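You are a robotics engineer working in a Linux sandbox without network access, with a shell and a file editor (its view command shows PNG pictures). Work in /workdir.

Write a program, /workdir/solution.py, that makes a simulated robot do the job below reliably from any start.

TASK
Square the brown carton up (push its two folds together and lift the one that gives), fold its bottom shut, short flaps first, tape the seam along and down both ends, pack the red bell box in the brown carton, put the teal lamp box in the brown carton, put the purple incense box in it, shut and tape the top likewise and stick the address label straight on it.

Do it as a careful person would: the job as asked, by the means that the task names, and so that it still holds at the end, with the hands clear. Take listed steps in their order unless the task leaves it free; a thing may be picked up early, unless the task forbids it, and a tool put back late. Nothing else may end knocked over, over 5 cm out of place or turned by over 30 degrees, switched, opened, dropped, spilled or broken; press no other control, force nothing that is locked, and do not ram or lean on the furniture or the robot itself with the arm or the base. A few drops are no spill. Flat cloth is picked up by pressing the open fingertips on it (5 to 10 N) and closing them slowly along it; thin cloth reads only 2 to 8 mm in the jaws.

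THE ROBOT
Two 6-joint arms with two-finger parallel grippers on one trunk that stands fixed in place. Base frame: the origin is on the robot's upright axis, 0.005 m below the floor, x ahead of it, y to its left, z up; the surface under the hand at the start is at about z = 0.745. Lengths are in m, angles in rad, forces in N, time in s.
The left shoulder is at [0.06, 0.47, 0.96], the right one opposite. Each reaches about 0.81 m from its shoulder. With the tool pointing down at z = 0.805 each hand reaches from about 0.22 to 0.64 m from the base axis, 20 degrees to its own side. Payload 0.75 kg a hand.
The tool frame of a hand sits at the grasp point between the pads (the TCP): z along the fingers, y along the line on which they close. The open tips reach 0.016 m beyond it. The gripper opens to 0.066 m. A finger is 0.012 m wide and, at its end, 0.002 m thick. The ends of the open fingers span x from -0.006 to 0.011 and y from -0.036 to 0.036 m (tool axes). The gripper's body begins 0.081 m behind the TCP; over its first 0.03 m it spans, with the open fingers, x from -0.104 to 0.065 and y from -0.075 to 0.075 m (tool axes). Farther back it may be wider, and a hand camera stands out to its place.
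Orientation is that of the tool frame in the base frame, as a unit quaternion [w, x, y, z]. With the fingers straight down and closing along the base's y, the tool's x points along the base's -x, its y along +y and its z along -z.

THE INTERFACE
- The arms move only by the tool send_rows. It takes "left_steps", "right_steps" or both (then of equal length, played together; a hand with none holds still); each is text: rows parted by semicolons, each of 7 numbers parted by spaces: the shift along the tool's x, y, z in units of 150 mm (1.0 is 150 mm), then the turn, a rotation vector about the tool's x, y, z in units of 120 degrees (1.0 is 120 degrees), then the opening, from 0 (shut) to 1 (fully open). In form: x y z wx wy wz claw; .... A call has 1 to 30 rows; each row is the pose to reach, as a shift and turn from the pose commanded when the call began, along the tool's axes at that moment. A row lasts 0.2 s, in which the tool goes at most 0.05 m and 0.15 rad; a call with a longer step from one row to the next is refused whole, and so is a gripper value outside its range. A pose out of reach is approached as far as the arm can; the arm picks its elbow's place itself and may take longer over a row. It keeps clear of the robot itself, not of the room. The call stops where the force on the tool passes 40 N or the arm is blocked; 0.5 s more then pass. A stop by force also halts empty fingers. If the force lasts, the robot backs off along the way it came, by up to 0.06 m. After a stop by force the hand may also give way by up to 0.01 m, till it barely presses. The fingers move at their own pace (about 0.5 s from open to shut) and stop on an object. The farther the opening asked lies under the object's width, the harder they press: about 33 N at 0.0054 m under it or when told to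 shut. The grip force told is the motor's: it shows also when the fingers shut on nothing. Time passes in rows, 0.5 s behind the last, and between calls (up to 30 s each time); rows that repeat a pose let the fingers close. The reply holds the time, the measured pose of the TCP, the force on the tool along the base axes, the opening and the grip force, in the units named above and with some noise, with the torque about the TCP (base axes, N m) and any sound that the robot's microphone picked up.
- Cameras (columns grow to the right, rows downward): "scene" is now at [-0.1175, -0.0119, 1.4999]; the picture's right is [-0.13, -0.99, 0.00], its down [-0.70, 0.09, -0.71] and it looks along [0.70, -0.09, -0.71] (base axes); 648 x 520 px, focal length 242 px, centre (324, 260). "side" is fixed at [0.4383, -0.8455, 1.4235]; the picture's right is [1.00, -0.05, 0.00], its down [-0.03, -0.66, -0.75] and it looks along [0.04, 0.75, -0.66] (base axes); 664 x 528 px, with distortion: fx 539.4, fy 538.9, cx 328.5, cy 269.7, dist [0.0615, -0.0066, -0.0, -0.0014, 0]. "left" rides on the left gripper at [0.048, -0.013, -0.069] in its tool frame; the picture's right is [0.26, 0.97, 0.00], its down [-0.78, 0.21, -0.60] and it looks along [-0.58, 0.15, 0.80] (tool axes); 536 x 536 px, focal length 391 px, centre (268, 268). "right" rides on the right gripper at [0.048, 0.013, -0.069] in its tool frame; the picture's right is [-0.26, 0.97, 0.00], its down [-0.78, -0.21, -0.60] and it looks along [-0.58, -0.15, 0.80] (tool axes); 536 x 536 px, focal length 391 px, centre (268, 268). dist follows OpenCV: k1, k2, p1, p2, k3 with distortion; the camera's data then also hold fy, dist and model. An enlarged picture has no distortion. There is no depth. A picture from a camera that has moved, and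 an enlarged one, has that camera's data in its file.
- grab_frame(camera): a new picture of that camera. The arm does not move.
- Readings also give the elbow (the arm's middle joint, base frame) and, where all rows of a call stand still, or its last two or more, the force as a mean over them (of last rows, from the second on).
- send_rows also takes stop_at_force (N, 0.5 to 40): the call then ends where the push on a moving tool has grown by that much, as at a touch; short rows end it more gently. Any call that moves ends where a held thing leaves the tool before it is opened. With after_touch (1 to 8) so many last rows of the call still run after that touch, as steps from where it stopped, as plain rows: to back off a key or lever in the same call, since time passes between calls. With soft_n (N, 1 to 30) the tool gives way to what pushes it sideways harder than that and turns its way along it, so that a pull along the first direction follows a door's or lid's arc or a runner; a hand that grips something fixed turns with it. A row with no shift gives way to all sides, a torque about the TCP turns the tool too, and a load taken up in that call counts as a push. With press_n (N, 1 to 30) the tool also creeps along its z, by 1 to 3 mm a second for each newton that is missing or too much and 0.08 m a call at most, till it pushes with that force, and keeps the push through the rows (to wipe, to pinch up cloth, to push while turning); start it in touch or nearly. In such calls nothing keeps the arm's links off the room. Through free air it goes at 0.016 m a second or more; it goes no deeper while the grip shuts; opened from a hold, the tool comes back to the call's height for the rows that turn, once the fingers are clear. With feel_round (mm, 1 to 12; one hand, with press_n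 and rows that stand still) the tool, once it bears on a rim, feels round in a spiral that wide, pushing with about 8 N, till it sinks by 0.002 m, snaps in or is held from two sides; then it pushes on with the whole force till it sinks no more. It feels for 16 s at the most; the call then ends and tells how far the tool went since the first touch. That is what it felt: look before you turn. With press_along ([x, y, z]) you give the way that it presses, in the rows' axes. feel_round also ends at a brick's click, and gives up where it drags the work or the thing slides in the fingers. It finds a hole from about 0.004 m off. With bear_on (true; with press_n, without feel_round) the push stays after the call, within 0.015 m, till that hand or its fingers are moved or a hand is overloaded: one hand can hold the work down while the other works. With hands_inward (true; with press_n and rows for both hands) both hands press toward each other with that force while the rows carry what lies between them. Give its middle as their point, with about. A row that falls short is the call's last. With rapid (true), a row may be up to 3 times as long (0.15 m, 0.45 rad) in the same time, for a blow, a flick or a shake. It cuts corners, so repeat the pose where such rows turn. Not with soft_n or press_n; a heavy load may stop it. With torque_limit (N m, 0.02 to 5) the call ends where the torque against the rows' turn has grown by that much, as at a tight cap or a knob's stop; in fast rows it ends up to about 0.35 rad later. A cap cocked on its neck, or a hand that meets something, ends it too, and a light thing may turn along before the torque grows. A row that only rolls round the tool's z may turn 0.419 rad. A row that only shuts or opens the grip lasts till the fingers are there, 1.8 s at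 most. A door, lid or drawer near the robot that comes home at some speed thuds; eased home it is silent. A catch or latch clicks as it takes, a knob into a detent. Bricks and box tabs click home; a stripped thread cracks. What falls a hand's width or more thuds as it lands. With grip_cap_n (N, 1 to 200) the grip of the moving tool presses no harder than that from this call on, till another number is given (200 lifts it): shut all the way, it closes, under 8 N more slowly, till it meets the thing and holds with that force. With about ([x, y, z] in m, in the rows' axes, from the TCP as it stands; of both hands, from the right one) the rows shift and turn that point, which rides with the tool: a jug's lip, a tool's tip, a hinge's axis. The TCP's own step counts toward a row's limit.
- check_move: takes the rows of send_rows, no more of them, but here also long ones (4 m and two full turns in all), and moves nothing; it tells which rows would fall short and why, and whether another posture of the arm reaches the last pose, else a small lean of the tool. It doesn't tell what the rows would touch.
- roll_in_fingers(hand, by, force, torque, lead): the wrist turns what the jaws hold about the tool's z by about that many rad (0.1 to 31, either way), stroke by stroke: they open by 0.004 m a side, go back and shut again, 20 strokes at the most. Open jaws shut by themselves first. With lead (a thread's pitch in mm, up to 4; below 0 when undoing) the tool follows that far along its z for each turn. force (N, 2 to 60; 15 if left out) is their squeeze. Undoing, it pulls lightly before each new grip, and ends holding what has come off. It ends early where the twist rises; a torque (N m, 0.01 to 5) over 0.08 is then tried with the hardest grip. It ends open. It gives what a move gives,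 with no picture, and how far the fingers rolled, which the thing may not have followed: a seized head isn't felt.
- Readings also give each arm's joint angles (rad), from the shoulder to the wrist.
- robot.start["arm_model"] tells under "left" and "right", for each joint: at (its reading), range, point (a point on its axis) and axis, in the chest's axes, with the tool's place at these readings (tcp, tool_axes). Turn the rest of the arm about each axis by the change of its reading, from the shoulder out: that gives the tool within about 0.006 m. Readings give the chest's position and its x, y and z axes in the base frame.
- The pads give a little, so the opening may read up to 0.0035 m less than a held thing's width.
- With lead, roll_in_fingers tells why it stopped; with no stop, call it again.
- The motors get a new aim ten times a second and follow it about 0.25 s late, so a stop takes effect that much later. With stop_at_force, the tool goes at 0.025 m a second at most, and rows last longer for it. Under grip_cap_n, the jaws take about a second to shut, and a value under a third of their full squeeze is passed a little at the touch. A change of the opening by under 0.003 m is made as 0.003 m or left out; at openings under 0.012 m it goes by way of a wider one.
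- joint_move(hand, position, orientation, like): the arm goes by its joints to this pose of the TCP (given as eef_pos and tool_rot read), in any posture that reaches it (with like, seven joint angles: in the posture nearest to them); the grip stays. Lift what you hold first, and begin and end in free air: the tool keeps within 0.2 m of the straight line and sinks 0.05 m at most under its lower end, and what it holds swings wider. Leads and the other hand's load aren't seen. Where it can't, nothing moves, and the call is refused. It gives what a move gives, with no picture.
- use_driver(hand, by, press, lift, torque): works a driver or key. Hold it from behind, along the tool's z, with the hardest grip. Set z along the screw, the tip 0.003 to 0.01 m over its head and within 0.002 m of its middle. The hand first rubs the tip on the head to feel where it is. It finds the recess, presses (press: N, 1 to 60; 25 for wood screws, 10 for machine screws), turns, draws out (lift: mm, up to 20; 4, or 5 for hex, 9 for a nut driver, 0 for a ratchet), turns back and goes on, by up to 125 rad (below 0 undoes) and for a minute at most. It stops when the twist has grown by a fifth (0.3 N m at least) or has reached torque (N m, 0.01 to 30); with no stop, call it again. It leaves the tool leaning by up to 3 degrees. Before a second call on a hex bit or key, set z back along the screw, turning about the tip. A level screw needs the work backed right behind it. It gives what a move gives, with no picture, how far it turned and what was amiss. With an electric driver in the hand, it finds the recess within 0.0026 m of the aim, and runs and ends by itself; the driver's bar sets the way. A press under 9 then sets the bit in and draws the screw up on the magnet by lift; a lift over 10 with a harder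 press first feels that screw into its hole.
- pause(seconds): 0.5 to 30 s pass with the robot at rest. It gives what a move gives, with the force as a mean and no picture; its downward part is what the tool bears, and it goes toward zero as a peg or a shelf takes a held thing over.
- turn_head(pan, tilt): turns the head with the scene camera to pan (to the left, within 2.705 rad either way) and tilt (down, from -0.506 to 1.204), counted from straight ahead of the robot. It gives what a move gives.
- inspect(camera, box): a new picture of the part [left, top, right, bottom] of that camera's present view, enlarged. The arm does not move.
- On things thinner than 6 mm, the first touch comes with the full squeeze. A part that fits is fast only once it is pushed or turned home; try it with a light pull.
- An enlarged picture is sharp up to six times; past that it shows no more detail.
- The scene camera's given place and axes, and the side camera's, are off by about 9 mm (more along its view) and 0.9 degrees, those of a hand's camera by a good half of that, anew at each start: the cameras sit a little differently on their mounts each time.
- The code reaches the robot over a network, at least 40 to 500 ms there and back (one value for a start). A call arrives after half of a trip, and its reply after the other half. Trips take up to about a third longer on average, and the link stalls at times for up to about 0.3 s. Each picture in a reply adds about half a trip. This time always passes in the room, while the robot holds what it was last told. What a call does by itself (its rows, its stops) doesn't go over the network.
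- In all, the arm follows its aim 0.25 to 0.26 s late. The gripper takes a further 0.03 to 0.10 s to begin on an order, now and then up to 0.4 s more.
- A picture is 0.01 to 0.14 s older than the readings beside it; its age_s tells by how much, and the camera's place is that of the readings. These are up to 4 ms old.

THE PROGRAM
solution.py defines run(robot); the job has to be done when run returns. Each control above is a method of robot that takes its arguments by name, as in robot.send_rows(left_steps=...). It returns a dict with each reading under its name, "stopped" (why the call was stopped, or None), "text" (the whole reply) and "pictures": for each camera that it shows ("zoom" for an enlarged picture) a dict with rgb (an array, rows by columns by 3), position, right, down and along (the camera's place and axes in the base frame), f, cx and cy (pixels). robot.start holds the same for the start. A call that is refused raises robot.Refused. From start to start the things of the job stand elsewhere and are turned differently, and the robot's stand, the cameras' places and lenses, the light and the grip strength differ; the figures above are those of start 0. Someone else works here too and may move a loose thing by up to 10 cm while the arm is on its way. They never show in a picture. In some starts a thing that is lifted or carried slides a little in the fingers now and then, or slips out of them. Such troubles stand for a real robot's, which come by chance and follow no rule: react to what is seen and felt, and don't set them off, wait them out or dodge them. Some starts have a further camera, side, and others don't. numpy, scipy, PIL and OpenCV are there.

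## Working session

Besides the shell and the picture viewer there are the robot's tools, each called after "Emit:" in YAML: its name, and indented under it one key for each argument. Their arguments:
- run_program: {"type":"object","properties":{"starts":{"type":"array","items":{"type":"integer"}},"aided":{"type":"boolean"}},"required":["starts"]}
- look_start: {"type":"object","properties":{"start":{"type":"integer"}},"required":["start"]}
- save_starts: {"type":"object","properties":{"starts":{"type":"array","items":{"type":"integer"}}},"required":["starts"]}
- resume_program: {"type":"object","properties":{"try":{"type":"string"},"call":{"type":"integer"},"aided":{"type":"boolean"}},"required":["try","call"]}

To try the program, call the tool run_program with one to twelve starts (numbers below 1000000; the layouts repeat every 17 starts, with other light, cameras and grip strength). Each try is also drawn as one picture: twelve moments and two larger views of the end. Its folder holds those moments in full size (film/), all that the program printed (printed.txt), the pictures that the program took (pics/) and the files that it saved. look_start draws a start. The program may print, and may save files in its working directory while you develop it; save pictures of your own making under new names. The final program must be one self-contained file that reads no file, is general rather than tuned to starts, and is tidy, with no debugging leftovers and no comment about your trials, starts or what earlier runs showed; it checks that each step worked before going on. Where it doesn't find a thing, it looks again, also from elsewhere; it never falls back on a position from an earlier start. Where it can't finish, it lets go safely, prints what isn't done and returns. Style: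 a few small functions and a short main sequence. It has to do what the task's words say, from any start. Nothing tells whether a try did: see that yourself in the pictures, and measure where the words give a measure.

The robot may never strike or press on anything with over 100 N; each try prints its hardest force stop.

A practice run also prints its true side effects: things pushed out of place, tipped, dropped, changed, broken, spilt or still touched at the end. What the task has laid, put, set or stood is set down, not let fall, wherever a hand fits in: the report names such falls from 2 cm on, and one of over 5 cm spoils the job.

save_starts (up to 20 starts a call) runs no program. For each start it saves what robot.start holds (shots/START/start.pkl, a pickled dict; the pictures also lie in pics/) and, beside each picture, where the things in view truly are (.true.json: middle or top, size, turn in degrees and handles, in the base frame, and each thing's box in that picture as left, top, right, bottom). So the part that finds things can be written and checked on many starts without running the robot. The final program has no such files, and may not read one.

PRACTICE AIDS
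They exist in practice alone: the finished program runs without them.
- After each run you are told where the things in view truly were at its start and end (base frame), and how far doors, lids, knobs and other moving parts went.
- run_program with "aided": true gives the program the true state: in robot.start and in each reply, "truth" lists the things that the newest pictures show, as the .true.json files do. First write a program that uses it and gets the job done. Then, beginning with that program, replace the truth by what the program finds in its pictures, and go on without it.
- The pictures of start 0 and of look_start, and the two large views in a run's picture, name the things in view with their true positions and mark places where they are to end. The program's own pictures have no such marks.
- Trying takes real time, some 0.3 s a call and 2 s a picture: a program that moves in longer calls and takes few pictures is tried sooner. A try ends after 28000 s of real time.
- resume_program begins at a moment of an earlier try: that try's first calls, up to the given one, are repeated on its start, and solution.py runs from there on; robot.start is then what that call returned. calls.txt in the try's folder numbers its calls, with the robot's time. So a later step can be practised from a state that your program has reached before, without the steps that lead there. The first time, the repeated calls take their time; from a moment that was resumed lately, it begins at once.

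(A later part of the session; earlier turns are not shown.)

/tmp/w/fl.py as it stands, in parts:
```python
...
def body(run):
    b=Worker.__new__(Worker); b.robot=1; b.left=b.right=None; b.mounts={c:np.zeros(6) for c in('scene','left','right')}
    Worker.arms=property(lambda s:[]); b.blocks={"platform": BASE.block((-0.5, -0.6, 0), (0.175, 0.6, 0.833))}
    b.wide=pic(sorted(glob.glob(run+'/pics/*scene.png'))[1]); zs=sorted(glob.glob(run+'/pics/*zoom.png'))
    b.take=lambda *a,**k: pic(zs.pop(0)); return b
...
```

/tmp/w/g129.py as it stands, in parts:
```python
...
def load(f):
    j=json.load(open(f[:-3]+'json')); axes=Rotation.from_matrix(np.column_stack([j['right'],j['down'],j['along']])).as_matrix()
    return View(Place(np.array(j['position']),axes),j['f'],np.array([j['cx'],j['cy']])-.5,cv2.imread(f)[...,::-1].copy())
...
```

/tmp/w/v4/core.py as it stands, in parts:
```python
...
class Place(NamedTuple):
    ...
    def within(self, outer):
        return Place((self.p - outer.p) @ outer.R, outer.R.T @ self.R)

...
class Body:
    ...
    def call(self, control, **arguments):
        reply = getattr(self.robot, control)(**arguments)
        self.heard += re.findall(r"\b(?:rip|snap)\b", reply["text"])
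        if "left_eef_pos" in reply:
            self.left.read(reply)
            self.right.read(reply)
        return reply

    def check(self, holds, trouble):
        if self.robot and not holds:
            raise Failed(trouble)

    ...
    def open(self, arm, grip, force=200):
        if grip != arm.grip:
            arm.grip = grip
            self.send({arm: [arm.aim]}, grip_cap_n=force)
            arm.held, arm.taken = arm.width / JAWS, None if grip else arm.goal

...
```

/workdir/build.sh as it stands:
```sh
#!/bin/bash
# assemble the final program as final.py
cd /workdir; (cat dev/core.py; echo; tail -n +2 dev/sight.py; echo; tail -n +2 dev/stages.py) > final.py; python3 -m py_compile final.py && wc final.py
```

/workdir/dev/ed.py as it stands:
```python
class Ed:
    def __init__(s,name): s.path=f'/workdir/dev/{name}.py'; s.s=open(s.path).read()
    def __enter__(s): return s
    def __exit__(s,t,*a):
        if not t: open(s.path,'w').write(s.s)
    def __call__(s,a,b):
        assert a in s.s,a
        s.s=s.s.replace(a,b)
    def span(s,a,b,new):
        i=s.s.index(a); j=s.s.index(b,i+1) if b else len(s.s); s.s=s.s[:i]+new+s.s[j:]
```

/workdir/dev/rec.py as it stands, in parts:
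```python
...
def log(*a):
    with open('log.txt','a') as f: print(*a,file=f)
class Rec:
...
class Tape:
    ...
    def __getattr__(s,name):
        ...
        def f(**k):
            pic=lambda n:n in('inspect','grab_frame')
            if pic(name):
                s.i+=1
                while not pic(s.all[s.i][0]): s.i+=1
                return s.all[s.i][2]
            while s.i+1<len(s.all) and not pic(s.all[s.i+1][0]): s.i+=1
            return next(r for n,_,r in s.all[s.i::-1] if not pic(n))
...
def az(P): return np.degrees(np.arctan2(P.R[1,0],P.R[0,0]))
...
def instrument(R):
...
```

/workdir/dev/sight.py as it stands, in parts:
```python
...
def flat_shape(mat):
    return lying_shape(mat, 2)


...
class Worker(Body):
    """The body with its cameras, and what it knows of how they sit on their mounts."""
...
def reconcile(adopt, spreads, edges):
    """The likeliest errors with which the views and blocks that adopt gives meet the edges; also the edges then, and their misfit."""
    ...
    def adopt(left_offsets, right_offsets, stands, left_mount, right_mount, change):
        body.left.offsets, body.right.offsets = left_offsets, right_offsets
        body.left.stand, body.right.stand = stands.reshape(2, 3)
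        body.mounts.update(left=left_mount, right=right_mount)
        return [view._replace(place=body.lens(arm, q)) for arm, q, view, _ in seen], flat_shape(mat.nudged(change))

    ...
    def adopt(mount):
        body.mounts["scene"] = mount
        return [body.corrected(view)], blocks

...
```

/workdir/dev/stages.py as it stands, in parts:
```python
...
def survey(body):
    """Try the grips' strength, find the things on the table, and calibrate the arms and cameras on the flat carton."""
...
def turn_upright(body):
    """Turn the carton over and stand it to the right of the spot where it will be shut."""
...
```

```bash
cd /workdir && python3 - <<'E'
import sys; sys.path.insert(0,'dev')
from ed import Ed
with Ed('sight') as e:
    e("blocks, 0.024)] = mount","blocks, 0.05)] = mount")
    e("""    body.check(max(mounts) > 0.3, "the head's camera does not see the carton")
    adopt(mounts[max(mounts)])
""","""    adopt(mounts[max(mounts)])
    body.check(max(mounts) > 0.3 and (np.abs(mounts[max(mounts)]) < 6 * spreads).all(), "the cameras disagree about the carton")
""")
    e("    blocks, mounts = flat_shape(mat), {}\n","    blocks, spreads, mounts = flat_shape(mat), np.repeat([0.008, 0.012], 3), {}\n")
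    e("reconcile(adopt, [0.008] * 3 + [0.012] * 3, [edges])","reconcile(adopt, spreads, [edges])")
E
cat > /tmp/w/surv.py <<'E'
import sys,glob,pickle,time,os; sys.path.insert(0,'/workdir/dev')
from rec import *
run=sys.argv[1]; os.makedirs('/tmp/w/s/'+run,exist_ok=True); os.chdir('/tmp/w/s/'+run); os.system('rm -f log.txt')
T=Tape(run); G=[i for i,(n,k,r) in enumerate(T.all) if n=='grab_frame' and k['camera']=='left']; i=max(i for i,(n,k,r) in enumerate(T.all[:G[3]]) if n=='inspect')
j=min(j for j,(n,k,r) in enumerate(T.all) if n=='inspect' and j>G[3]); T.all.insert(j-1,T.all.pop(i))
R=Rec(T); R.f=None; instrument(R)
class W(Worker):
    def send(s,*a,**k): pass
    def swing(s,arm,last): s.call('pause'); arm.target=last
b=W(R); survey(b); print(run,b.mounts['scene']/np.repeat([.008,.012],3)); os.system("sed -n '/gauge/,$p' log.txt | cut -c1-100")
E
export OMP_NUM_THREADS=1; time (timeout 560 python3 /tmp/w/surv.py 114_start78 > /tmp/w/a.txt 2>&1 & timeout 560 python3 /tmp/w/surv.py 127_start131 > /tmp/w/b.txt 2>&1; wait); cat /tmp/w/a.txt /tmp/w/b.txt; grep -h "chose work_at" runs/114_*/log.txt | sed -n '2~2p' | cut -c10-80
```

```text
   gauge [ 0.4 -3.5  0.5] -0.06 [-1.  1.  0.] [ 1. -1. -0.]
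[53] order board [0.77] moved[6 3] -0  
[54] red bell box [0.98] moved[-50 -36] -0 0.075 err[-1 -1] -1 
[55] teal lamp box [0.97] moved[ 50 -36] 0 0.06 err[-1 -1] -0 
[56] purple incense box [1.0] moved[ 0 49] -0 0.036 err[ 0 -1] -1 
[57] tape gun [0.84] moved[-6  0] 11 err[-1  0] 1 
114_start78 [ 0.8426 -0.6877  1.2187 -0.7306 -0.1737  0.6237]
Traceback (most recent call last):
  File "/tmp/w/surv.py", line 10, in <module>
    b=W(R); survey(b); print(run,b.mounts['scene']/np.repeat([.008,.012],3)); os.system("sed -n '/gauge/,$p' log.txt | cut -c1-100")
            ~~~~~~^^^
  File "/workdir/dev/stages.py", line 59, in survey
    body.mat, body.angle, body.lower = calibrate_arms(body, mat), 2, OPEN
                                       ~~~~~~~~~~~~~~^^^^^^^^^^^
  File "/workdir/dev/rec.py", line 86, in calibrate
    M=sight.calibrate_arms(b,mat); c=R.truth.get('brown carton')
  File "/workdir/dev/sight.py", line 367, in calibrate_arms
    errors, _, misfit = reconcile(adopt, spreads, [edges for *_, edges in seen])
                        ~~~~~~~~~^^^^^^^^^^^^^^^^^^^^^^^^^^^^^^^^^^^^^^^^^^^^^^^
  File "/workdir/dev/sight.py", line 351, in reconcile
    edges = [Edges(view, blocks, [], reach) for view in views] if reach else edges
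             ~~~~~^^^^^^^^^^^^^^^^^^^^^^^^^
  File "/workdir/dev/sight.py", line 164, in __init__
    raise Failed("a thing is hidden from the camera")
core.Failed: a thing is hidden from the camera
work_at (array([ 0.3 , -0.09]), 18, 'az', -76) room 9 cpu 45
work_at (array([ 0.29, -0.09]), 13, 'az', -68) room 9 cpu 29
work_at (array([ 0.3 , -0.01]), 21, 'az', -68) room 10 cpu 41
work_at (array([ 0.3 , -0.09]), 13, 'az', -68) room 10 cpu 34
work_at (array([ 0.3 , -0.06]), 30, 'az', -64) room 10 cpu 54
work_at (array([ 0.32, -0.06]), 11, 'az', -76) room 11 cpu 36
work_at (array([ 0.29, -0.06]), 22, 'az', -64) room 10 cpu 60
work_at (array([ 0.3 , -0.06]), 33, 'az', -64) room 10 cpu 25
work_at (array([ 0.3 , -0.06]), 17, 'az', -64) room 10 cpu 50
work_at (array([ 0.3 , -0.07]), 35, 'az', -68) room 6 cpu 32
real	3m2.495s
user	5m38.825s
sys	0m6.480s
```

```bash
cd /workdir && cat > /tmp/w/reh.py <<'E'
import sys,glob,pickle,time; sys.path.insert(0,sys.argv[1])
from rec import *
def saved(f):
    _,n,st=pickle.load(open(f,'rb')); b=Worker.__new__(Worker); b.__dict__.update(st); b.robot=None; b.room=np.inf; return b
stages.find_order=lambda *a:None
for f in sorted(glob.glob('/workdir/runs/114_*/state_7_*')):
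    b=saved(f); t=time.time()
    try:
        turn_upright(b); print(f[14:28],b.spot.within(b.board).p[:2].round(3),round(az(b.spot)),f'{time.time()-t:.0f}s',flush=True)
    except Failed as e: print(f[14:28],'FAILED',e,flush=True)
E
export OMP_NUM_THREADS=1; (timeout 570 python3 /tmp/w/reh.py /workdir/dev > /tmp/w/new.txt 2>&1 & timeout 570 python3 /tmp/w/reh.py /tmp/w/v4 > /tmp/w/old.txt 2>&1; wait); paste /tmp/w/new.txt /tmp/w/old.txt
```

```text
114_start101/s [ 0.295 -0.09 ] -76 39s	114_start101/s [ 0.295 -0.09 ] -76 37s
114_start58/st [ 0.295 -0.09 ] -68 27s	114_start58/st [ 0.295 -0.09 ] -68 26s
114_start78/st [ 0.295 -0.04 ] -68 52s	114_start78/st [ 0.295 -0.04 ] -68 51s
114_start87/st [ 0.295 -0.09 ] -68 31s	114_start87/st [ 0.295 -0.09 ] -68 30s
114_start88/st [ 0.32 -0.04] -68 46s	114_start88/st [ 0.32 -0.04] -68 44s
114_start89/st [ 0.295 -0.09 ] -72 44s	114_start89/st [ 0.295 -0.09 ] -72 44s
114_start90/st [ 0.295 -0.065] -64 59s	114_start90/st [ 0.295 -0.065] -64 60s
114_start91/st [ 0.27  -0.065] -64 21s	114_start91/st [ 0.27  -0.065] -64 20s
114_start92/st [ 0.295 -0.065] -68 46s	114_start92/st [ 0.295 -0.065] -68 47s
114_start94/st [ 0.295 -0.065] -68 31s	114_start94/st [ 0.295 -0.065] -68 31s
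```

```bash
cd /workdir && ./build.sh && cp final.py solution.py && cp final.py final_v6.py; python3 -m pyflakes final.py 2>/dev/null | head
```

```text
 1672 10079 81566 final.py
```

Emit:
run_program:
  starts: [138,139,140,141,142,143,144,145,146,147,148,149]
  aided: false

```text
start 138: the program ran to its end; ended at 1802 s after 574 calls; force stops 0; side effects: none; picture: runs/128_start138/film.png
truly, at the start (base frame, m): brown carton middle [0.491, -0.129, 0.75], turned -85.0 degrees; red bell box middle [0.504, 0.203, 0.797], turned -81.0 degrees; brown carton inside top [0.447, -0.132, 0.836], turned -85.0 degrees; teal lamp box middle [0.521, 0.104, 0.79], turned -81.0 degrees; purple incense box middle [0.596, 0.167, 0.778], turned -81.0 degrees; address label middle [0.374, 0.131, 0.835], turned -81.0 degrees; brown carton left bottom flap middle [0.398, -0.101, 0.757], turned to 0.0 degrees (shut 90.0, open 0.0); brown carton front bottom flap middle [0.397, -0.136, 0.75], turned to 0.0 degrees (shut 90.0, open 0.0); brown carton left wall middle [0.488, -0.094, 0.757], turned to 2.0 degrees (shut 90.0, open 0.0); brown carton back bottom flap middle [0.411, -0.306, 0.759], turned to 0.0 degrees (shut 90.0, open 0.0); label feeder middle [0.4, 0.135, 0.797], turned -81.0 degrees; brown carton left top flap middle [0.578, -0.087, 0.757], turned to 0.0 degrees (shut 90.0, open 0.0); brown carton right bottom flap middle [0.418, -0.34, 0.753], turned to -0.0 degrees (shut 90.0, open 0.0); brown carton back wall middle [0.505, -0.298, 0.759], turned to 178.0 degrees (shut 90.0, open 0.0); brown carton front top flap middle [0.584, -0.121, 0.75], turned to 0.0 degrees (shut 90.0, open 0.0); brown carton right wall middle [0.507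, -0.333, 0.753], turned to 2.0 degrees (shut 90.0, open 0.0)
truly, at the end (base frame, m): brown carton middle [0.508, -0.124, 0.8], turned -70.0 degrees; red bell box middle [0.465, -0.086, 0.792], turned -70.0 degrees; brown carton inside top [0.426, -0.153, 0.756], turned -70.0 degrees; teal lamp box middle [0.483, -0.144, 0.781], turned -160.0 degrees; purple incense box middle [0.385, -0.139, 0.773], turned -71.0 degrees; address label middle [0.386, -0.16, 0.853], turned -159.0 degrees; brown carton right top flap middle [0.452, -0.231, 0.846], turned to 91.2 degrees (shut 90.0, open 0.0); brown carton right wall middle [0.468, -0.271, 0.8], turned to 87.8 degrees (shut 90.0, open 0.0); brown carton back top flap middle [0.387, -0.174, 0.851], turned to 90.2 degrees (shut 90.0, open 0.0); brown carton front top flap middle [0.467, -0.138, 0.851], turned to 90.2 degrees (shut 90.0, open 0.0); red tape gun middle [0.561, -0.542, 0.789], turned 10.0 degrees; brown carton back wall middle [0.347, -0.188, 0.8], turned to 92.2 degrees (shut 90.0, open 0.0); brown carton right bottom flap middle [0.452, -0.231, 0.753], turned to 89.7 degrees (shut 90.0, open 0.0); brown carton left top flap middle [0.402, -0.081, 0.847], turned to 90.0 degrees (shut 90.0, open 0.0); tape gun board middle [0.58, -0.535, 0.754], turned -81.0 degrees; label feeder middle [0.4, 0.135, 0.797], turned -81.0 degrees
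truly, parts that move: brown carton left bottom flap turns from 90 (shut) to 0 (open) degrees: 0 at the start, 0 to 108.8 on the way, 89.7 at the end; brown carton front bottom flap turns from 90 (shut) to 0 (open) degrees: 0 at the start, -1 to 90.3 on the way, 90 at the end; brown carton left wall turns from 90 (shut) to 0 (open) degrees: 2 at the start, 2 to 135 on the way, 87.8 at the end; brown carton back bottom flap turns from 90 (shut) to 0 (open) degrees: 0 at the start, -1.2 to 90.3 on the way, 90 at the end; brown carton left top flap turns from 90 (shut) to 0 (open) degrees: 0 at the start, 0 to 100.5 on the way, 90 at the end; brown carton right bottom flap turns from 90 (shut) to 0 (open) degrees: -0 at the start, -0 to 149.9 on the way, 89.7 at the end; brown carton back wall turns from 90 (shut) to 0 (open) degrees: 178 at the start, 45 to 178 on the way, 92.2 at the end; brown carton front top flap turns from 90 (shut) to 0 (open) degrees: 0 at the start, -0.7 to 90.3 on the way, 90.2 at the end
The carton is packed, taped and labelled.

start 139: the program ran to its end; ended at 1616 s after 521 calls; force stops 0; side effects: none; picture: runs/128_start139/film.png
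truly, at the start (base frame, m): brown carton middle [0.44, -0.085, 0.741], turned -83.0 degrees; red bell box middle [0.528, 0.228, 0.788], turned -94.0 degrees; brown carton inside top [0.395, -0.09, 0.827], turned -83.0 degrees; teal lamp box middle [0.521, 0.128, 0.781], turned -94.0 degrees; purple incense box middle [0.609, 0.172, 0.769], turned -94.0 degrees; address label middle [0.384, 0.188, 0.826], turned -94.0 degrees; label feeder middle [0.41, 0.186, 0.788], turned -94.0 degrees; order board middle [0.479, 0.181, 0.745], turned -94.0 degrees; brown carton front bottom flap middle [0.346, -0.096, 0.741], turned to 0.0 degrees (shut 90.0, open 0.0); brown carton left bottom flap middle [0.346, -0.061, 0.748], turned to 0.0 degrees (shut 90.0, open 0.0); brown carton back bottom flap middle [0.368, -0.265, 0.75], turned to 0.0 degrees (shut 90.0, open 0.0); brown carton left wall middle [0.435, -0.05, 0.748], turned to 2.0 degrees (shut 90.0, open 0.0); brown carton back wall middle [0.461, -0.253, 0.75], turned to 178.0 degrees (shut 90.0, open 0.0); brown carton right bottom flap middle [0.376, -0.299, 0.744], turned to -0.0 degrees (shut 90.0, open 0.0); brown carton right wall middle [0.465, -0.288, 0.744], turned to 2.0 degrees (shut 90.0, open 0.0); brown carton left top flap middle [0.524, -0.038, 0.748], turned to 0.0 degrees (shut 90.0, open 0.0)
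truly, at the end (base frame, m): brown carton middle [0.472, -0.095, 0.791], turned -70.0 degrees; red bell box middle [0.429, -0.057, 0.783], turned -69.0 degrees; brown carton inside top [0.391, -0.126, 0.747], turned -70.0 degrees; teal lamp box middle [0.448, -0.113, 0.772], turned -159.0 degrees; purple incense box middle [0.349, -0.112, 0.764], turned -69.0 degrees; address label middle [0.348, -0.132, 0.844], turned -158.0 degrees; brown carton right top flap middle [0.418, -0.202, 0.837], turned to 91.7 degrees (shut 90.0, open 0.0); brown carton right wall middle [0.434, -0.242, 0.791], turned to 88.0 degrees (shut 90.0, open 0.0); red tape gun middle [0.44, -0.504, 0.78], turned 5.0 degrees; brown carton back top flap middle [0.352, -0.146, 0.842], turned to 90.2 degrees (shut 90.0, open 0.0); brown carton front top flap middle [0.431, -0.11, 0.842], turned to 90.2 degrees (shut 90.0, open 0.0); label feeder middle [0.411, 0.186, 0.788], turned -94.0 degrees; tape gun board middle [0.468, -0.501, 0.745], turned -86.0 degrees
truly, parts that move: brown carton front bottom flap turns from 90 (shut) to 0 (open) degrees: 0 at the start, -0.8 to 90.3 on the way, 90 at the end; brown carton left bottom flap turns from 90 (shut) to 0 (open) degrees: 0 at the start, 0 to 107.5 on the way, 89.7 at the end; brown carton back bottom flap turns from 90 (shut) to 0 (open) degrees: 0 at the start, -2 to 90.3 on the way, 90 at the end; brown carton left wall turns from 90 (shut) to 0 (open) degrees: 2 at the start, 2 to 135 on the way, 88 at the end; brown carton back wall turns from 90 (shut) to 0 (open) degrees: 178 at the start, 45 to 178 on the way, 92 at the end; brown carton right bottom flap turns from 90 (shut) to 0 (open) degrees: -0 at the start, -0 to 148.6 on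 the way, 89.7 at the end; brown carton right wall turns from 90 (shut) to 0 (open) degrees: 2 at the start, 2 to 135 on the way, 88 at the end; brown carton left top flap turns from 90 (shut) to 0 (open) degrees: 0 at the start, 0 to 100.5 on the way, 89.9 at the end
The carton is packed, taped and labelled.

start 140: the program ran to its end; ended at 1641 s after 519 calls; force stops 0; side effects: none; picture: runs/128_start140/film.png
truly, at the start (base frame, m): brown carton middle [0.423, -0.133, 0.742], turned -80.0 degrees; red bell box middle [0.485, 0.208, 0.79], turned -87.0 degrees; brown carton inside top [0.379, -0.14, 0.829], turned -80.0 degrees; teal lamp box middle [0.49, 0.108, 0.782], turned -87.0 degrees; purple incense box middle [0.572, 0.163, 0.77], turned -87.0 degrees; address label middle [0.348, 0.15, 0.827], turned -87.0 degrees; label feeder middle [0.374, 0.152, 0.79], turned -87.0 degrees; order board middle [0.442, 0.156, 0.746], turned -87.0 degrees; brown carton left bottom flap middle [0.329, -0.113, 0.749], turned to 0.0 degrees (shut 90.0, open 0.0); brown carton front bottom flap middle [0.331, -0.149, 0.742], turned to 0.0 degrees (shut 90.0, open 0.0); brown carton left wall middle [0.417, -0.098, 0.749], turned to 2.0 degrees (shut 90.0, open 0.0); brown carton back bottom flap middle [0.36, -0.316, 0.752], turned to 0.0 degrees (shut 90.0, open 0.0); brown carton left top flap middle [0.506, -0.083, 0.749], turned to 0.0 degrees (shut 90.0, open 0.0); brown carton back wall middle [0.452, -0.3, 0.752], turned to 178.0 degrees (shut 90.0, open 0.0); brown carton front top flap middle [0.516, -0.117, 0.742], turned to 0.0 degrees (shut 90.0, open 0.0); brown carton back top flap middle [0.545, -0.284, 0.752], turned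 to 0.0 degrees (shut 90.0, open 0.0)
truly, at the end (base frame, m): brown carton middle [0.456, -0.112, 0.792], turned -72.0 degrees; red bell box middle [0.414, -0.069, 0.785], turned -73.0 degrees; brown carton inside top [0.373, -0.138, 0.748], turned -72.0 degrees; teal lamp box middle [0.432, -0.128, 0.774], turned -162.0 degrees; purple incense box middle [0.333, -0.124, 0.765], turned -73.0 degrees; address label middle [0.328, -0.144, 0.845], turned -162.0 degrees; brown carton right top flap middle [0.397, -0.215, 0.839], turned to 89.9 degrees (shut 90.0, open 0.0); brown carton right wall middle [0.411, -0.256, 0.792], turned to 88.6 degrees (shut 90.0, open 0.0); brown carton back top flap middle [0.333, -0.155, 0.843], turned to 90.2 degrees (shut 90.0, open 0.0); brown carton front top flap middle [0.415, -0.125, 0.843], turned to 90.2 degrees (shut 90.0, open 0.0); red tape gun middle [0.536, -0.588, 0.781], turned 26.0 degrees; label feeder middle [0.374, 0.152, 0.79], turned -87.0 degrees
truly, parts that move: brown carton left bottom flap turns from 90 (shut) to 0 (open) degrees: 0 at the start, 0 to 109.3 on the way, 89.7 at the end; brown carton front bottom flap turns from 90 (shut) to 0 (open) degrees: 0 at the start, -1.2 to 90.3 on the way, 90 at the end; brown carton left wall turns from 90 (shut) to 0 (open) degrees: 2 at the start, 2 to 135 on the way, 88.6 at the end; brown carton back bottom flap turns from 90 (shut) to 0 (open) degrees: 0 at the start, -2.7 to 90.3 on the way, 90 at the end; brown carton left top flap turns from 90 (shut) to 0 (open) degrees: 0 at the start, 0 to 100.5 on the way, 89.9 at the end; brown carton back wall turns from 90 (shut) to 0 (open) degrees: 178 at the start, 45 to 178 on the way, 91.4 at the end;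 brown carton front top flap turns from 90 (shut) to 0 (open) degrees: 0 at the start, -0.9 to 90.3 on the way, 90.2 at the end; brown carton back top flap turns from 90 (shut) to 0 (open) degrees: 0 at the start, -0.3 to 90.3 on the way, 90.2 at the end
The carton is packed, taped and labelled.

start 141: the program ran to its end; ended at 1622 s after 521 calls; force stops 0; side effects: none; picture: runs/128_start141/film.png
truly, at the start (base frame, m): brown carton middle [0.407, -0.077, 0.751], turned -79.0 degrees; red bell box middle [0.443, 0.223, 0.798], turned -86.0 degrees; brown carton inside top [0.363, -0.086, 0.837], turned -79.0 degrees; teal lamp box middle [0.449, 0.123, 0.791], turned -86.0 degrees; purple incense box middle [0.531, 0.178, 0.779], turned -86.0 degrees; address label middle [0.306, 0.164, 0.836], turned -86.0 degrees; brown carton left bottom flap middle [0.312, -0.059, 0.757], turned to 0.0 degrees (shut 90.0, open 0.0); label feeder middle [0.332, 0.166, 0.798], turned -86.0 degrees; brown carton front bottom flap middle [0.315, -0.095, 0.751], turned to 0.0 degrees (shut 90.0, open 0.0); brown carton left wall middle [0.4, -0.043, 0.757], turned to 2.0 degrees (shut 90.0, open 0.0); brown carton left top flap middle [0.489, -0.026, 0.757], turned to 0.0 degrees (shut 90.0, open 0.0); order board middle [0.401, 0.17, 0.755], turned -86.0 degrees; brown carton back bottom flap middle [0.346, -0.262, 0.76], turned to 0.0 degrees (shut 90.0, open 0.0); brown carton front top flap middle [0.499, -0.06, 0.751], turned to 0.0 degrees (shut 90.0, open 0.0); brown carton back wall middle [0.438, -0.244, 0.76], turned to 178.0 degrees (shut 90.0, open 0.0); brown carton back top flap middle [0.531, -0.227, 0.76], turned to 0.0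 degrees (shut 90.0, open 0.0)
truly, at the end (base frame, m): brown carton middle [0.418, -0.125, 0.801], turned -74.0 degrees; red bell box middle [0.377, -0.082, 0.793], turned -73.0 degrees; brown carton inside top [0.334, -0.148, 0.757], turned -74.0 degrees; teal lamp box middle [0.391, -0.141, 0.782], turned -164.0 degrees; purple incense box middle [0.294, -0.129, 0.774], turned -74.0 degrees; address label middle [0.29, -0.15, 0.854], turned -162.0 degrees; brown carton right top flap middle [0.355, -0.226, 0.847], turned to 91.0 degrees (shut 90.0, open 0.0); brown carton right wall middle [0.368, -0.268, 0.801], turned to 88.6 degrees (shut 90.0, open 0.0); red tape gun middle [0.533, -0.524, 0.79], turned 18.0 degrees; brown carton front top flap middle [0.376, -0.136, 0.852], turned to 90.2 degrees (shut 90.0, open 0.0); brown carton back top flap middle [0.293, -0.164, 0.852], turned to 90.2 degrees (shut 90.0, open 0.0); tape gun board middle [0.56, -0.513, 0.755], turned -72.0 degrees; label feeder middle [0.334, 0.165, 0.798], turned -86.0 degrees
truly, parts that move: brown carton left bottom flap turns from 90 (shut) to 0 (open) degrees: 0 at the start, 0 to 107.1 on the way, 89.7 at the end; brown carton front bottom flap turns from 90 (shut) to 0 (open) degrees: 0 at the start, -0.7 to 90.3 on the way, 90 at the end; brown carton left wall turns from 90 (shut) to 0 (open) degrees: 2 at the start, 2 to 135 on the way, 88.6 at the end; brown carton left top flap turns from 90 (shut) to 0 (open) degrees: 0 at the start, 0 to 100.6 on the way, 89.9 at the end; brown carton back bottom flap turns from 90 (shut) to 0 (open) degrees: 0 at the start, -1.1 to 90.3 on the way, 90 at the end; brown carton front top flap turns from 90 (shut) to 0 (open) degrees: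 0 at the start, -1 to 90.3 on the way, 90.2 at the end; brown carton back wall turns from 90 (shut) to 0 (open) degrees: 178 at the start, 45 to 178 on the way, 91.4 at the end; brown carton back top flap turns from 90 (shut) to 0 (open) degrees: 0 at the start, -1.1 to 90.3 on the way, 90.2 at the end
The carton is packed, taped and labelled.

start 142: the program ran to its end; ended at 1721 s after 543 calls; force stops 2, the hardest at 40 N; side effects: none; picture: runs/128_start142/film.png
truly, at the start (base frame, m): brown carton middle [0.436, -0.104, 0.736], turned -94.0 degrees; red bell box middle [0.556, 0.175, 0.784], turned -97.0 degrees; brown carton inside top [0.392, -0.101, 0.823], turned -94.0 degrees; teal lamp box middle [0.545, 0.076, 0.777], turned -97.0 degrees; purple incense box middle [0.635, 0.115, 0.765], turned -97.0 degrees; address label middle [0.411, 0.141, 0.822], turned -97.0 degrees; label feeder middle [0.437, 0.138, 0.784], turned -97.0 degrees; order board middle [0.506, 0.13, 0.741], turned -97.0 degrees; brown carton left bottom flap middle [0.349, -0.063, 0.743], turned to 0.0 degrees (shut 90.0, open 0.0); brown carton front bottom flap middle [0.343, -0.098, 0.736], turned to 0.0 degrees (shut 90.0, open 0.0); brown carton left wall middle [0.439, -0.069, 0.743], turned to 2.0 degrees (shut 90.0, open 0.0); brown carton back bottom flap middle [0.331, -0.267, 0.746], turned to 0.0 degrees (shut 90.0, open 0.0); brown carton back wall middle [0.425, -0.274, 0.746], turned to 178.0 degrees (shut 90.0, open 0.0); brown carton left top flap middle [0.528, -0.075, 0.743], turned to 0.0 degrees (shut 90.0, open 0.0); brown carton right bottom flap middle [0.332, -0.303, 0.739], turned to -0.0 degrees (shut 90.0, open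 0.0); brown carton front top flap middle [0.53, -0.111, 0.736], turned to 0.0 degrees (shut 90.0, open 0.0)
truly, at the end (base frame, m): brown carton middle [0.485, -0.118, 0.787], turned -70.0 degrees; red bell box middle [0.44, -0.078, 0.779], turned -71.0 degrees; brown carton inside top [0.403, -0.148, 0.742], turned -70.0 degrees; teal lamp box middle [0.462, -0.136, 0.768], turned -160.0 degrees; purple incense box middle [0.36, -0.132, 0.76], turned -69.0 degrees; address label middle [0.362, -0.156, 0.84], turned -158.0 degrees; brown carton right top flap middle [0.43, -0.224, 0.834], turned to 90.2 degrees (shut 90.0, open 0.0); brown carton right wall middle [0.446, -0.264, 0.787], turned to 88.2 degrees (shut 90.0, open 0.0); brown carton back top flap middle [0.364, -0.168, 0.838], turned to 90.2 degrees (shut 90.0, open 0.0); brown carton front top flap middle [0.444, -0.133, 0.838], turned to 90.2 degrees (shut 90.0, open 0.0); red tape gun middle [0.506, -0.521, 0.776], turned 5.0 degrees; brown carton back wall middle [0.324, -0.183, 0.787], turned to 91.8 degrees (shut 90.0, open 0.0); tape gun board middle [0.537, -0.525, 0.741], turned -92.0 degrees
truly, parts that move: brown carton left bottom flap turns from 90 (shut) to 0 (open) degrees: 0 at the start, 0 to 107.7 on the way, 89.7 at the end; brown carton front bottom flap turns from 90 (shut) to 0 (open) degrees: 0 at the start, -0.7 to 90.3 on the way, 90 at the end; brown carton left wall turns from 90 (shut) to 0 (open) degrees: 2 at the start, 2 to 135 on the way, 88.2 at the end; brown carton back bottom flap turns from 90 (shut) to 0 (open) degrees: 0 at the start, -0.2 to 90.3 on the way, 90 at the end; brown carton back wall turns from 90 (shut) to 0 (open) degrees: 178 at the start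, 45 to 178 on the way, 91.8 at the end; brown carton left top flap turns from 90 (shut) to 0 (open) degrees: 0 at the start, -1.2 to 100.5 on the way, 89.9 at the end; brown carton right bottom flap turns from 90 (shut) to 0 (open) degrees: -0 at the start, -0 to 149.7 on the way, 89.7 at the end; brown carton front top flap turns from 90 (shut) to 0 (open) degrees: 0 at the start, -0.7 to 90.3 on the way, 90.2 at the end
The carton is packed, taped and labelled.

start 143: the program ran to its end; ended at 1778 s after 531 calls; force stops 0; side effects: none; picture: runs/128_start143/film.png
truly, at the start (base frame, m): brown carton middle [0.397, -0.072, 0.735], turned -80.0 degrees; red bell box middle [0.46, 0.238, 0.783], turned -81.0 degrees; brown carton inside top [0.353, -0.08, 0.822], turned -80.0 degrees; teal lamp box middle [0.476, 0.139, 0.775], turned -81.0 degrees; purple incense box middle [0.552, 0.202, 0.763], turned -81.0 degrees; address label middle [0.33, 0.166, 0.821], turned -81.0 degrees; brown carton back wall middle [0.428, -0.239, 0.745], turned to 178.0 degrees (shut 90.0, open 0.0); brown carton back bottom flap middle [0.336, -0.256, 0.745], turned to 0.0 degrees (shut 90.0, open 0.0); brown carton front bottom flap middle [0.305, -0.089, 0.735], turned to 0.0 degrees (shut 90.0, open 0.0); brown carton left wall middle [0.391, -0.038, 0.742], turned to 2.0 degrees (shut 90.0, open 0.0); brown carton right wall middle [0.435, -0.274, 0.738], turned to 2.0 degrees (shut 90.0, open 0.0); brown carton left bottom flap middle [0.302, -0.054, 0.742], turned to 0.0 degrees (shut 90.0, open 0.0); brown carton right bottom flap middle [0.346, -0.29, 0.738], turned to -0.0 degrees (shut 90.0, open 0.0); brown carton back top flap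 middle [0.52, -0.222, 0.745], turned to 0.0 degrees (shut 90.0, open 0.0); brown carton front top flap middle [0.49, -0.055, 0.735], turned to 0.0 degrees (shut 90.0, open 0.0); brown carton left top flap middle [0.479, -0.021, 0.742], turned to 0.0 degrees (shut 90.0, open 0.0)
truly, at the end (base frame, m): brown carton middle [0.512, -0.105, 0.786], turned -70.0 degrees; red bell box middle [0.466, -0.064, 0.778], turned -68.0 degrees; brown carton inside top [0.43, -0.135, 0.741], turned -70.0 degrees; teal lamp box middle [0.482, -0.121, 0.767], turned -161.0 degrees; purple incense box middle [0.388, -0.12, 0.758], turned -70.0 degrees; address label middle [0.386, -0.144, 0.838], turned -159.0 degrees; brown carton right top flap middle [0.457, -0.212, 0.832], turned to 90.3 degrees (shut 90.0, open 0.0); brown carton right wall middle [0.473, -0.252, 0.786], turned to 87.8 degrees (shut 90.0, open 0.0); brown carton back top flap middle [0.391, -0.156, 0.836], turned to 90.2 degrees (shut 90.0, open 0.0); red tape gun middle [0.505, -0.507, 0.774], turned 9.0 degrees; brown carton front top flap middle [0.471, -0.12, 0.836], turned to 90.2 degrees (shut 90.0, open 0.0); tape gun board middle [0.534, -0.5, 0.739], turned -81.0 degrees; brown carton back wall middle [0.351, -0.17, 0.786], turned to 92.2 degrees (shut 90.0, open 0.0); label feeder middle [0.355, 0.17, 0.783], turned -81.0 degrees
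truly, parts that move: brown carton back wall turns from 90 (shut) to 0 (open) degrees: 178 at the start, 45 to 178 on the way, 92.2 at the end; brown carton back bottom flap turns from 90 (shut) to 0 (open) degrees: 0 at the start, 0 to 90.3 on the way, 90 at the end; brown carton front bottom flap turns from 90 (shut) to 0 (open) degrees: 0 at the start, -0.5 to 90.3 on the way, 90 at the end; brown carton left wall turns from 90 (shut) to 0 (open) degrees: 2 at the start, 2 to 135 on the way, 87.8 at the end; brown carton right wall turns from 90 (shut) to 0 (open) degrees: 2 at the start, 2 to 135 on the way, 87.8 at the end; brown carton left bottom flap turns from 90 (shut) to 0 (open) degrees: 0 at the start, 0 to 106.5 on the way, 89.7 at the end; brown carton right bottom flap turns from 90 (shut) to 0 (open) degrees: -0 at the start, -0 to 150.4 on the way, 89.7 at the end; brown carton back top flap turns from 90 (shut) to 0 (open) degrees: 0 at the start, -0.2 to 90.3 on the way, 90.2 at the end
The carton is packed, taped and labelled.

start 144: the program ran to its end; ended at 1616 s after 524 calls; force stops 0; side effects: none; picture: runs/128_start144/film.png
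truly, at the start (base frame, m): brown carton middle [0.443, -0.138, 0.734], turned -86.0 degrees; red bell box middle [0.488, 0.18, 0.782], turned -86.0 degrees; brown carton inside top [0.399, -0.141, 0.821], turned -86.0 degrees; teal lamp box middle [0.494, 0.081, 0.775], turned -86.0 degrees; purple incense box middle [0.576, 0.136, 0.763], turned -86.0 degrees; address label middle [0.351, 0.121, 0.82], turned -86.0 degrees; label feeder middle [0.377, 0.123, 0.782], turned -86.0 degrees; brown carton front bottom flap middle [0.35, -0.144, 0.734], turned to 0.0 degrees (shut 90.0, open 0.0); brown carton left bottom flap middle [0.351, -0.109, 0.741], turned to 0.0 degrees (shut 90.0, open 0.0); brown carton back bottom flap middle [0.361, -0.314, 0.744], turned to 0.0 degrees (shut 90.0, open 0.0); brown carton left wall middle [0.441, -0.103, 0.741], turned to 2.0 degrees (shut 90.0, open 0.0); brown carton back wall middle [0.454, -0.308, 0.744], turned to 178.0 degrees (shut 90.0, open 0.0); order board middle [0.446, 0.128, 0.739], turned -86.0 degrees; brown carton right bottom flap middle [0.367, -0.349, 0.737], turned to -0.0 degrees (shut 90.0, open 0.0); brown carton right wall middle [0.457, -0.343, 0.737], turned to 2.0 degrees (shut 90.0, open 0.0); brown carton left top flap middle [0.531, -0.097, 0.741], turned to 0.0 degrees (shut 90.0, open 0.0)
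truly, at the end (base frame, m): brown carton middle [0.456, -0.147, 0.785], turned -76.0 degrees; red bell box middle [0.417, -0.102, 0.777], turned -76.0 degrees; brown carton inside top [0.372, -0.168, 0.74], turned -76.0 degrees; teal lamp box middle [0.43, -0.162, 0.766], turned -166.0 degrees; purple incense box middle [0.333, -0.147, 0.757], turned -76.0 degrees; address label middle [0.329, -0.169, 0.838], turned -165.0 degrees; brown carton right top flap middle [0.39, -0.247, 0.831], turned to 90.8 degrees (shut 90.0, open 0.0); brown carton right wall middle [0.402, -0.289, 0.785], turned to 88.2 degrees (shut 90.0, open 0.0); brown carton front top flap middle [0.414, -0.158, 0.836], turned to 90.2 degrees (shut 90.0, open 0.0); brown carton back top flap middle [0.331, -0.184, 0.835], turned to 90.2 degrees (shut 90.0, open 0.0); red tape gun middle [0.46, -0.565, 0.774], turned 4.0 degrees
truly, parts that move: brown carton front bottom flap turns from 90 (shut) to 0 (open) degrees: 0 at the start, -0.7 to 90.3 on the way, 90 at the end; brown carton left bottom flap turns from 90 (shut) to 0 (open) degrees: 0 at the start, 0 to 106.7 on the way, 89.7 at the end; brown carton back bottom flap turns from 90 (shut) to 0 (open) degrees: 0 at the start, -0.7 to 90.3 on the way, 90 at the end; brown carton left wall turns from 90 (shut) to 0 (open) degrees: 2 at the start, 2 to 135 on the way, 88.2 at the end; brown carton back wall turns from 90 (shut) to 0 (open) degrees: 178 at the start, 45 to 178 on the way, 91.8 at the end; brown carton right bottom flap turns from 90 (shut) to 0 (open) degrees: -0 at the start, -0 to 150.2 on the way, 89.7 at the end; brown carton right wall turns from 90 (shut) to 0 (open) degrees: 2 at the start, 2 to 135 on the way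, 88.2 at the end; brown carton left top flap turns from 90 (shut) to 0 (open) degrees: 0 at the start, 0 to 100.5 on the way, 89.9 at the end
The carton is packed, taped and labelled.

start 145: the program ran to its end; ended at 1751 s after 549 calls; force stops 0; side effects: none; picture: runs/128_start145/film.png
truly, at the start (base frame, m): brown carton middle [0.419, -0.1, 0.747], turned -97.0 degrees; red bell box middle [0.601, 0.188, 0.795], turned -102.0 degrees; brown carton inside top [0.375, -0.094, 0.834], turned -97.0 degrees; teal lamp box middle [0.58, 0.09, 0.787], turned -102.0 degrees; purple incense box middle [0.674, 0.121, 0.775], turned -102.0 degrees; address label middle [0.454, 0.169, 0.833], turned -102.0 degrees; label feeder middle [0.479, 0.163, 0.795], turned -102.0 degrees; order board middle [0.547, 0.149, 0.751], turned -102.0 degrees; brown carton front bottom flap middle [0.326, -0.088, 0.747], turned to 0.0 degrees (shut 90.0, open 0.0); brown carton left bottom flap middle [0.334, -0.053, 0.754], turned to 0.0 degrees (shut 90.0, open 0.0); brown carton left wall middle [0.424, -0.065, 0.754], turned to 2.0 degrees (shut 90.0, open 0.0); brown carton back bottom flap middle [0.304, -0.256, 0.757], turned to 0.0 degrees (shut 90.0, open 0.0); brown carton right bottom flap middle [0.304, -0.291, 0.75], turned to -0.0 degrees (shut 90.0, open 0.0); brown carton back wall middle [0.397, -0.268, 0.757], turned to 178.0 degrees (shut 90.0, open 0.0); brown carton left top flap middle [0.513, -0.076, 0.754], turned to 0.0 degrees (shut 90.0, open 0.0); brown carton right wall middle [0.393, -0.303, 0.75], turned to 2.0 degrees (shut 90.0, open 0.0)
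truly, at the end (base frame, m): brown carton middle [0.503, -0.09, 0.798], turned -66.0 degrees; red bell box middle [0.456, -0.053, 0.79], turned -155.0 degrees; brown carton inside top [0.424, -0.125, 0.753], turned -66.0 degrees; teal lamp box middle [0.48, -0.107, 0.779], turned -156.0 degrees; purple incense box middle [0.38, -0.111, 0.77], turned -66.0 degrees; address label middle [0.384, -0.14, 0.85], turned -155.0 degrees; brown carton right top flap middle [0.456, -0.2, 0.843], turned to 91.5 degrees (shut 90.0, open 0.0); brown carton right wall middle [0.475, -0.239, 0.798], turned to 87.9 degrees (shut 90.0, open 0.0); brown carton back top flap middle [0.387, -0.148, 0.848], turned to 90.2 degrees (shut 90.0, open 0.0); brown carton front top flap middle [0.464, -0.107, 0.848], turned to 90.2 degrees (shut 90.0, open 0.0); red tape gun middle [0.361, -0.561, 0.786], turned 1.0 degrees; label feeder middle [0.479, 0.163, 0.795], turned -102.0 degrees; brown carton back wall middle [0.347, -0.166, 0.798], turned to 92.1 degrees (shut 90.0, open 0.0); brown carton right bottom flap middle [0.456, -0.2, 0.751], turned to 89.7 degrees (shut 90.0, open 0.0); tape gun board middle [0.386, -0.559, 0.751], turned -89.0 degrees
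truly, parts that move: brown carton front bottom flap turns from 90 (shut) to 0 (open) degrees: 0 at the start, -1 to 90.3 on the way, 90 at the end; brown carton left bottom flap turns from 90 (shut) to 0 (open) degrees: 0 at the start, 0 to 106 on the way, 89.7 at the end; brown carton left wall turns from 90 (shut) to 0 (open) degrees: 2 at the start, 2 to 135 on the way, 87.9 at the end; brown carton back bottom flap turns from 90 (shut) to 0 (open) degrees: 0 at the start, -1.9 to 90.3 on the way, 90 at the end; brown carton right bottom flap turns from 90 (shut) to 0 (open) degrees: -0 at the start, -0 to 151.1 on the way, 89.7 at the end; brown carton back wall turns from 90 (shut) to 0 (open) degrees: 178 at the start, 45 to 178 on the way, 92.1 at the end; brown carton left top flap turns from 90 (shut) to 0 (open) degrees: 0 at the start, 0 to 100.5 on the way, 89.9 at the end; brown carton right wall turns from 90 (shut) to 0 (open) degrees: 2 at the start, 2 to 135 on the way, 87.9 at the end
The carton is packed, taped and labelled.

start 146: the program ran to its end; ended at 1625 s after 532 calls; force stops 0; side effects: none; picture: runs/128_start146/film.png
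truly, at the start (base frame, m): brown carton middle [0.395, -0.15, 0.745], turned -69.0 degrees; red bell box middle [0.482, 0.181, 0.792], turned -88.0 degrees; brown carton inside top [0.354, -0.166, 0.831], turned -69.0 degrees; teal lamp box middle [0.485, 0.081, 0.785], turned -88.0 degrees; purple incense box middle [0.568, 0.134, 0.773], turned -88.0 degrees; address label middle [0.343, 0.127, 0.83], turned -88.0 degrees; label feeder middle [0.369, 0.128, 0.792], turned -88.0 degrees; order board middle [0.438, 0.13, 0.749], turned -88.0 degrees; brown carton left wall middle [0.382, -0.117, 0.751], turned to 2.0 degrees (shut 90.0, open 0.0); brown carton front bottom flap middle [0.308, -0.184, 0.745], turned to 0.0 degrees (shut 90.0, open 0.0); brown carton left bottom flap middle [0.299, -0.15, 0.751], turned to 0.0 degrees (shut 90.0, open 0.0); brown carton left top flap middle [0.466, -0.085, 0.751], turned to 0.0 degrees (shut 90.0, open 0.0); brown carton back bottom flap middle [0.369, -0.342, 0.754], turned to 0.0 degrees (shut 90.0, open 0.0); brown carton back wall middle [0.457, -0.308, 0.754], turned to 178.0 degrees (shut 90.0, open 0.0); brown carton right bottom flap middle [0.385, -0.374, 0.748], turned to -0.0 degrees (shut 90.0, open 0.0); brown carton right wall middle [0.469, -0.341, 0.748], turned to 2.0 degrees (shut 90.0, open 0.0)
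truly, at the end (base frame, m): brown carton middle [0.441, -0.165, 0.795], turned -78.0 degrees; red bell box middle [0.403, -0.122, 0.787], turned -76.0 degrees; brown carton inside top [0.356, -0.183, 0.751], turned -78.0 degrees; teal lamp box middle [0.415, -0.177, 0.776], turned -167.0 degrees; purple incense box middle [0.317, -0.161, 0.768], turned -78.0 degrees; address label middle [0.313, -0.188, 0.848], turned -166.0 degrees; brown carton right top flap middle [0.372, -0.263, 0.841], turned to 91.7 degrees (shut 90.0, open 0.0); brown carton right wall middle [0.383, -0.305, 0.795], turned to 87.8 degrees (shut 90.0, open 0.0); brown carton front top flap middle [0.398, -0.174, 0.846], turned to 90.2 degrees (shut 90.0, open 0.0); brown carton back top flap middle [0.315, -0.199, 0.846], turned to 90.3 degrees (shut 90.0, open 0.0); red tape gun middle [0.441, -0.552, 0.784], turned 13.0 degrees; brown carton right bottom flap middle [0.372, -0.263, 0.748], turned to 89.7 degrees (shut 90.0, open 0.0); brown carton left top flap middle [0.341, -0.109, 0.842], turned to 90.0 degrees (shut 90.0, open 0.0); tape gun board middle [0.466, -0.542, 0.749], turned -78.0 degrees; brown carton back wall middle [0.272, -0.208, 0.795], turned to 92.2 degrees (shut 90.0, open 0.0)
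truly, parts that move: brown carton left wall turns from 90 (shut) to 0 (open) degrees: 2 at the start, 2 to 135 on the way, 87.8 at the end; brown carton front bottom flap turns from 90 (shut) to 0 (open) degrees: 0 at the start, -0.2 to 90.3 on the way, 90 at the end; brown carton left bottom flap turns from 90 (shut) to 0 (open) degrees: 0 at the start, 0 to 105.2 on the way, 89.7 at the end; brown carton left top flap turns from 90 (shut) to 0 (open) degrees: 0 at the start, -1.5 to 100.5 on the way, 90 at the end; brown carton back bottom flap turns from 90 (shut) to 0 (open) degrees: 0 at the start, -0.3 to 90.3 on the way, 90 at the end; brown carton back wall turns from 90 (shut) to 0 (open) degrees: 178 at the start, 45 to 178 on the way, 92.2 at the end; brown carton right bottom flap turns from 90 (shut) to 0 (open) degrees: -0 at the start, -0 to 150.3 on the way, 89.7 at the end; brown carton right wall turns from 90 (shut) to 0 (open) degrees: 2 at the start, 2 to 135 on the way, 87.8 at the end
The carton is packed, taped and labelled.

start 147: the program ran to its end; ended at 1795 s after 557 calls; force stops 0; side effects: none; picture: runs/128_start147/film.png
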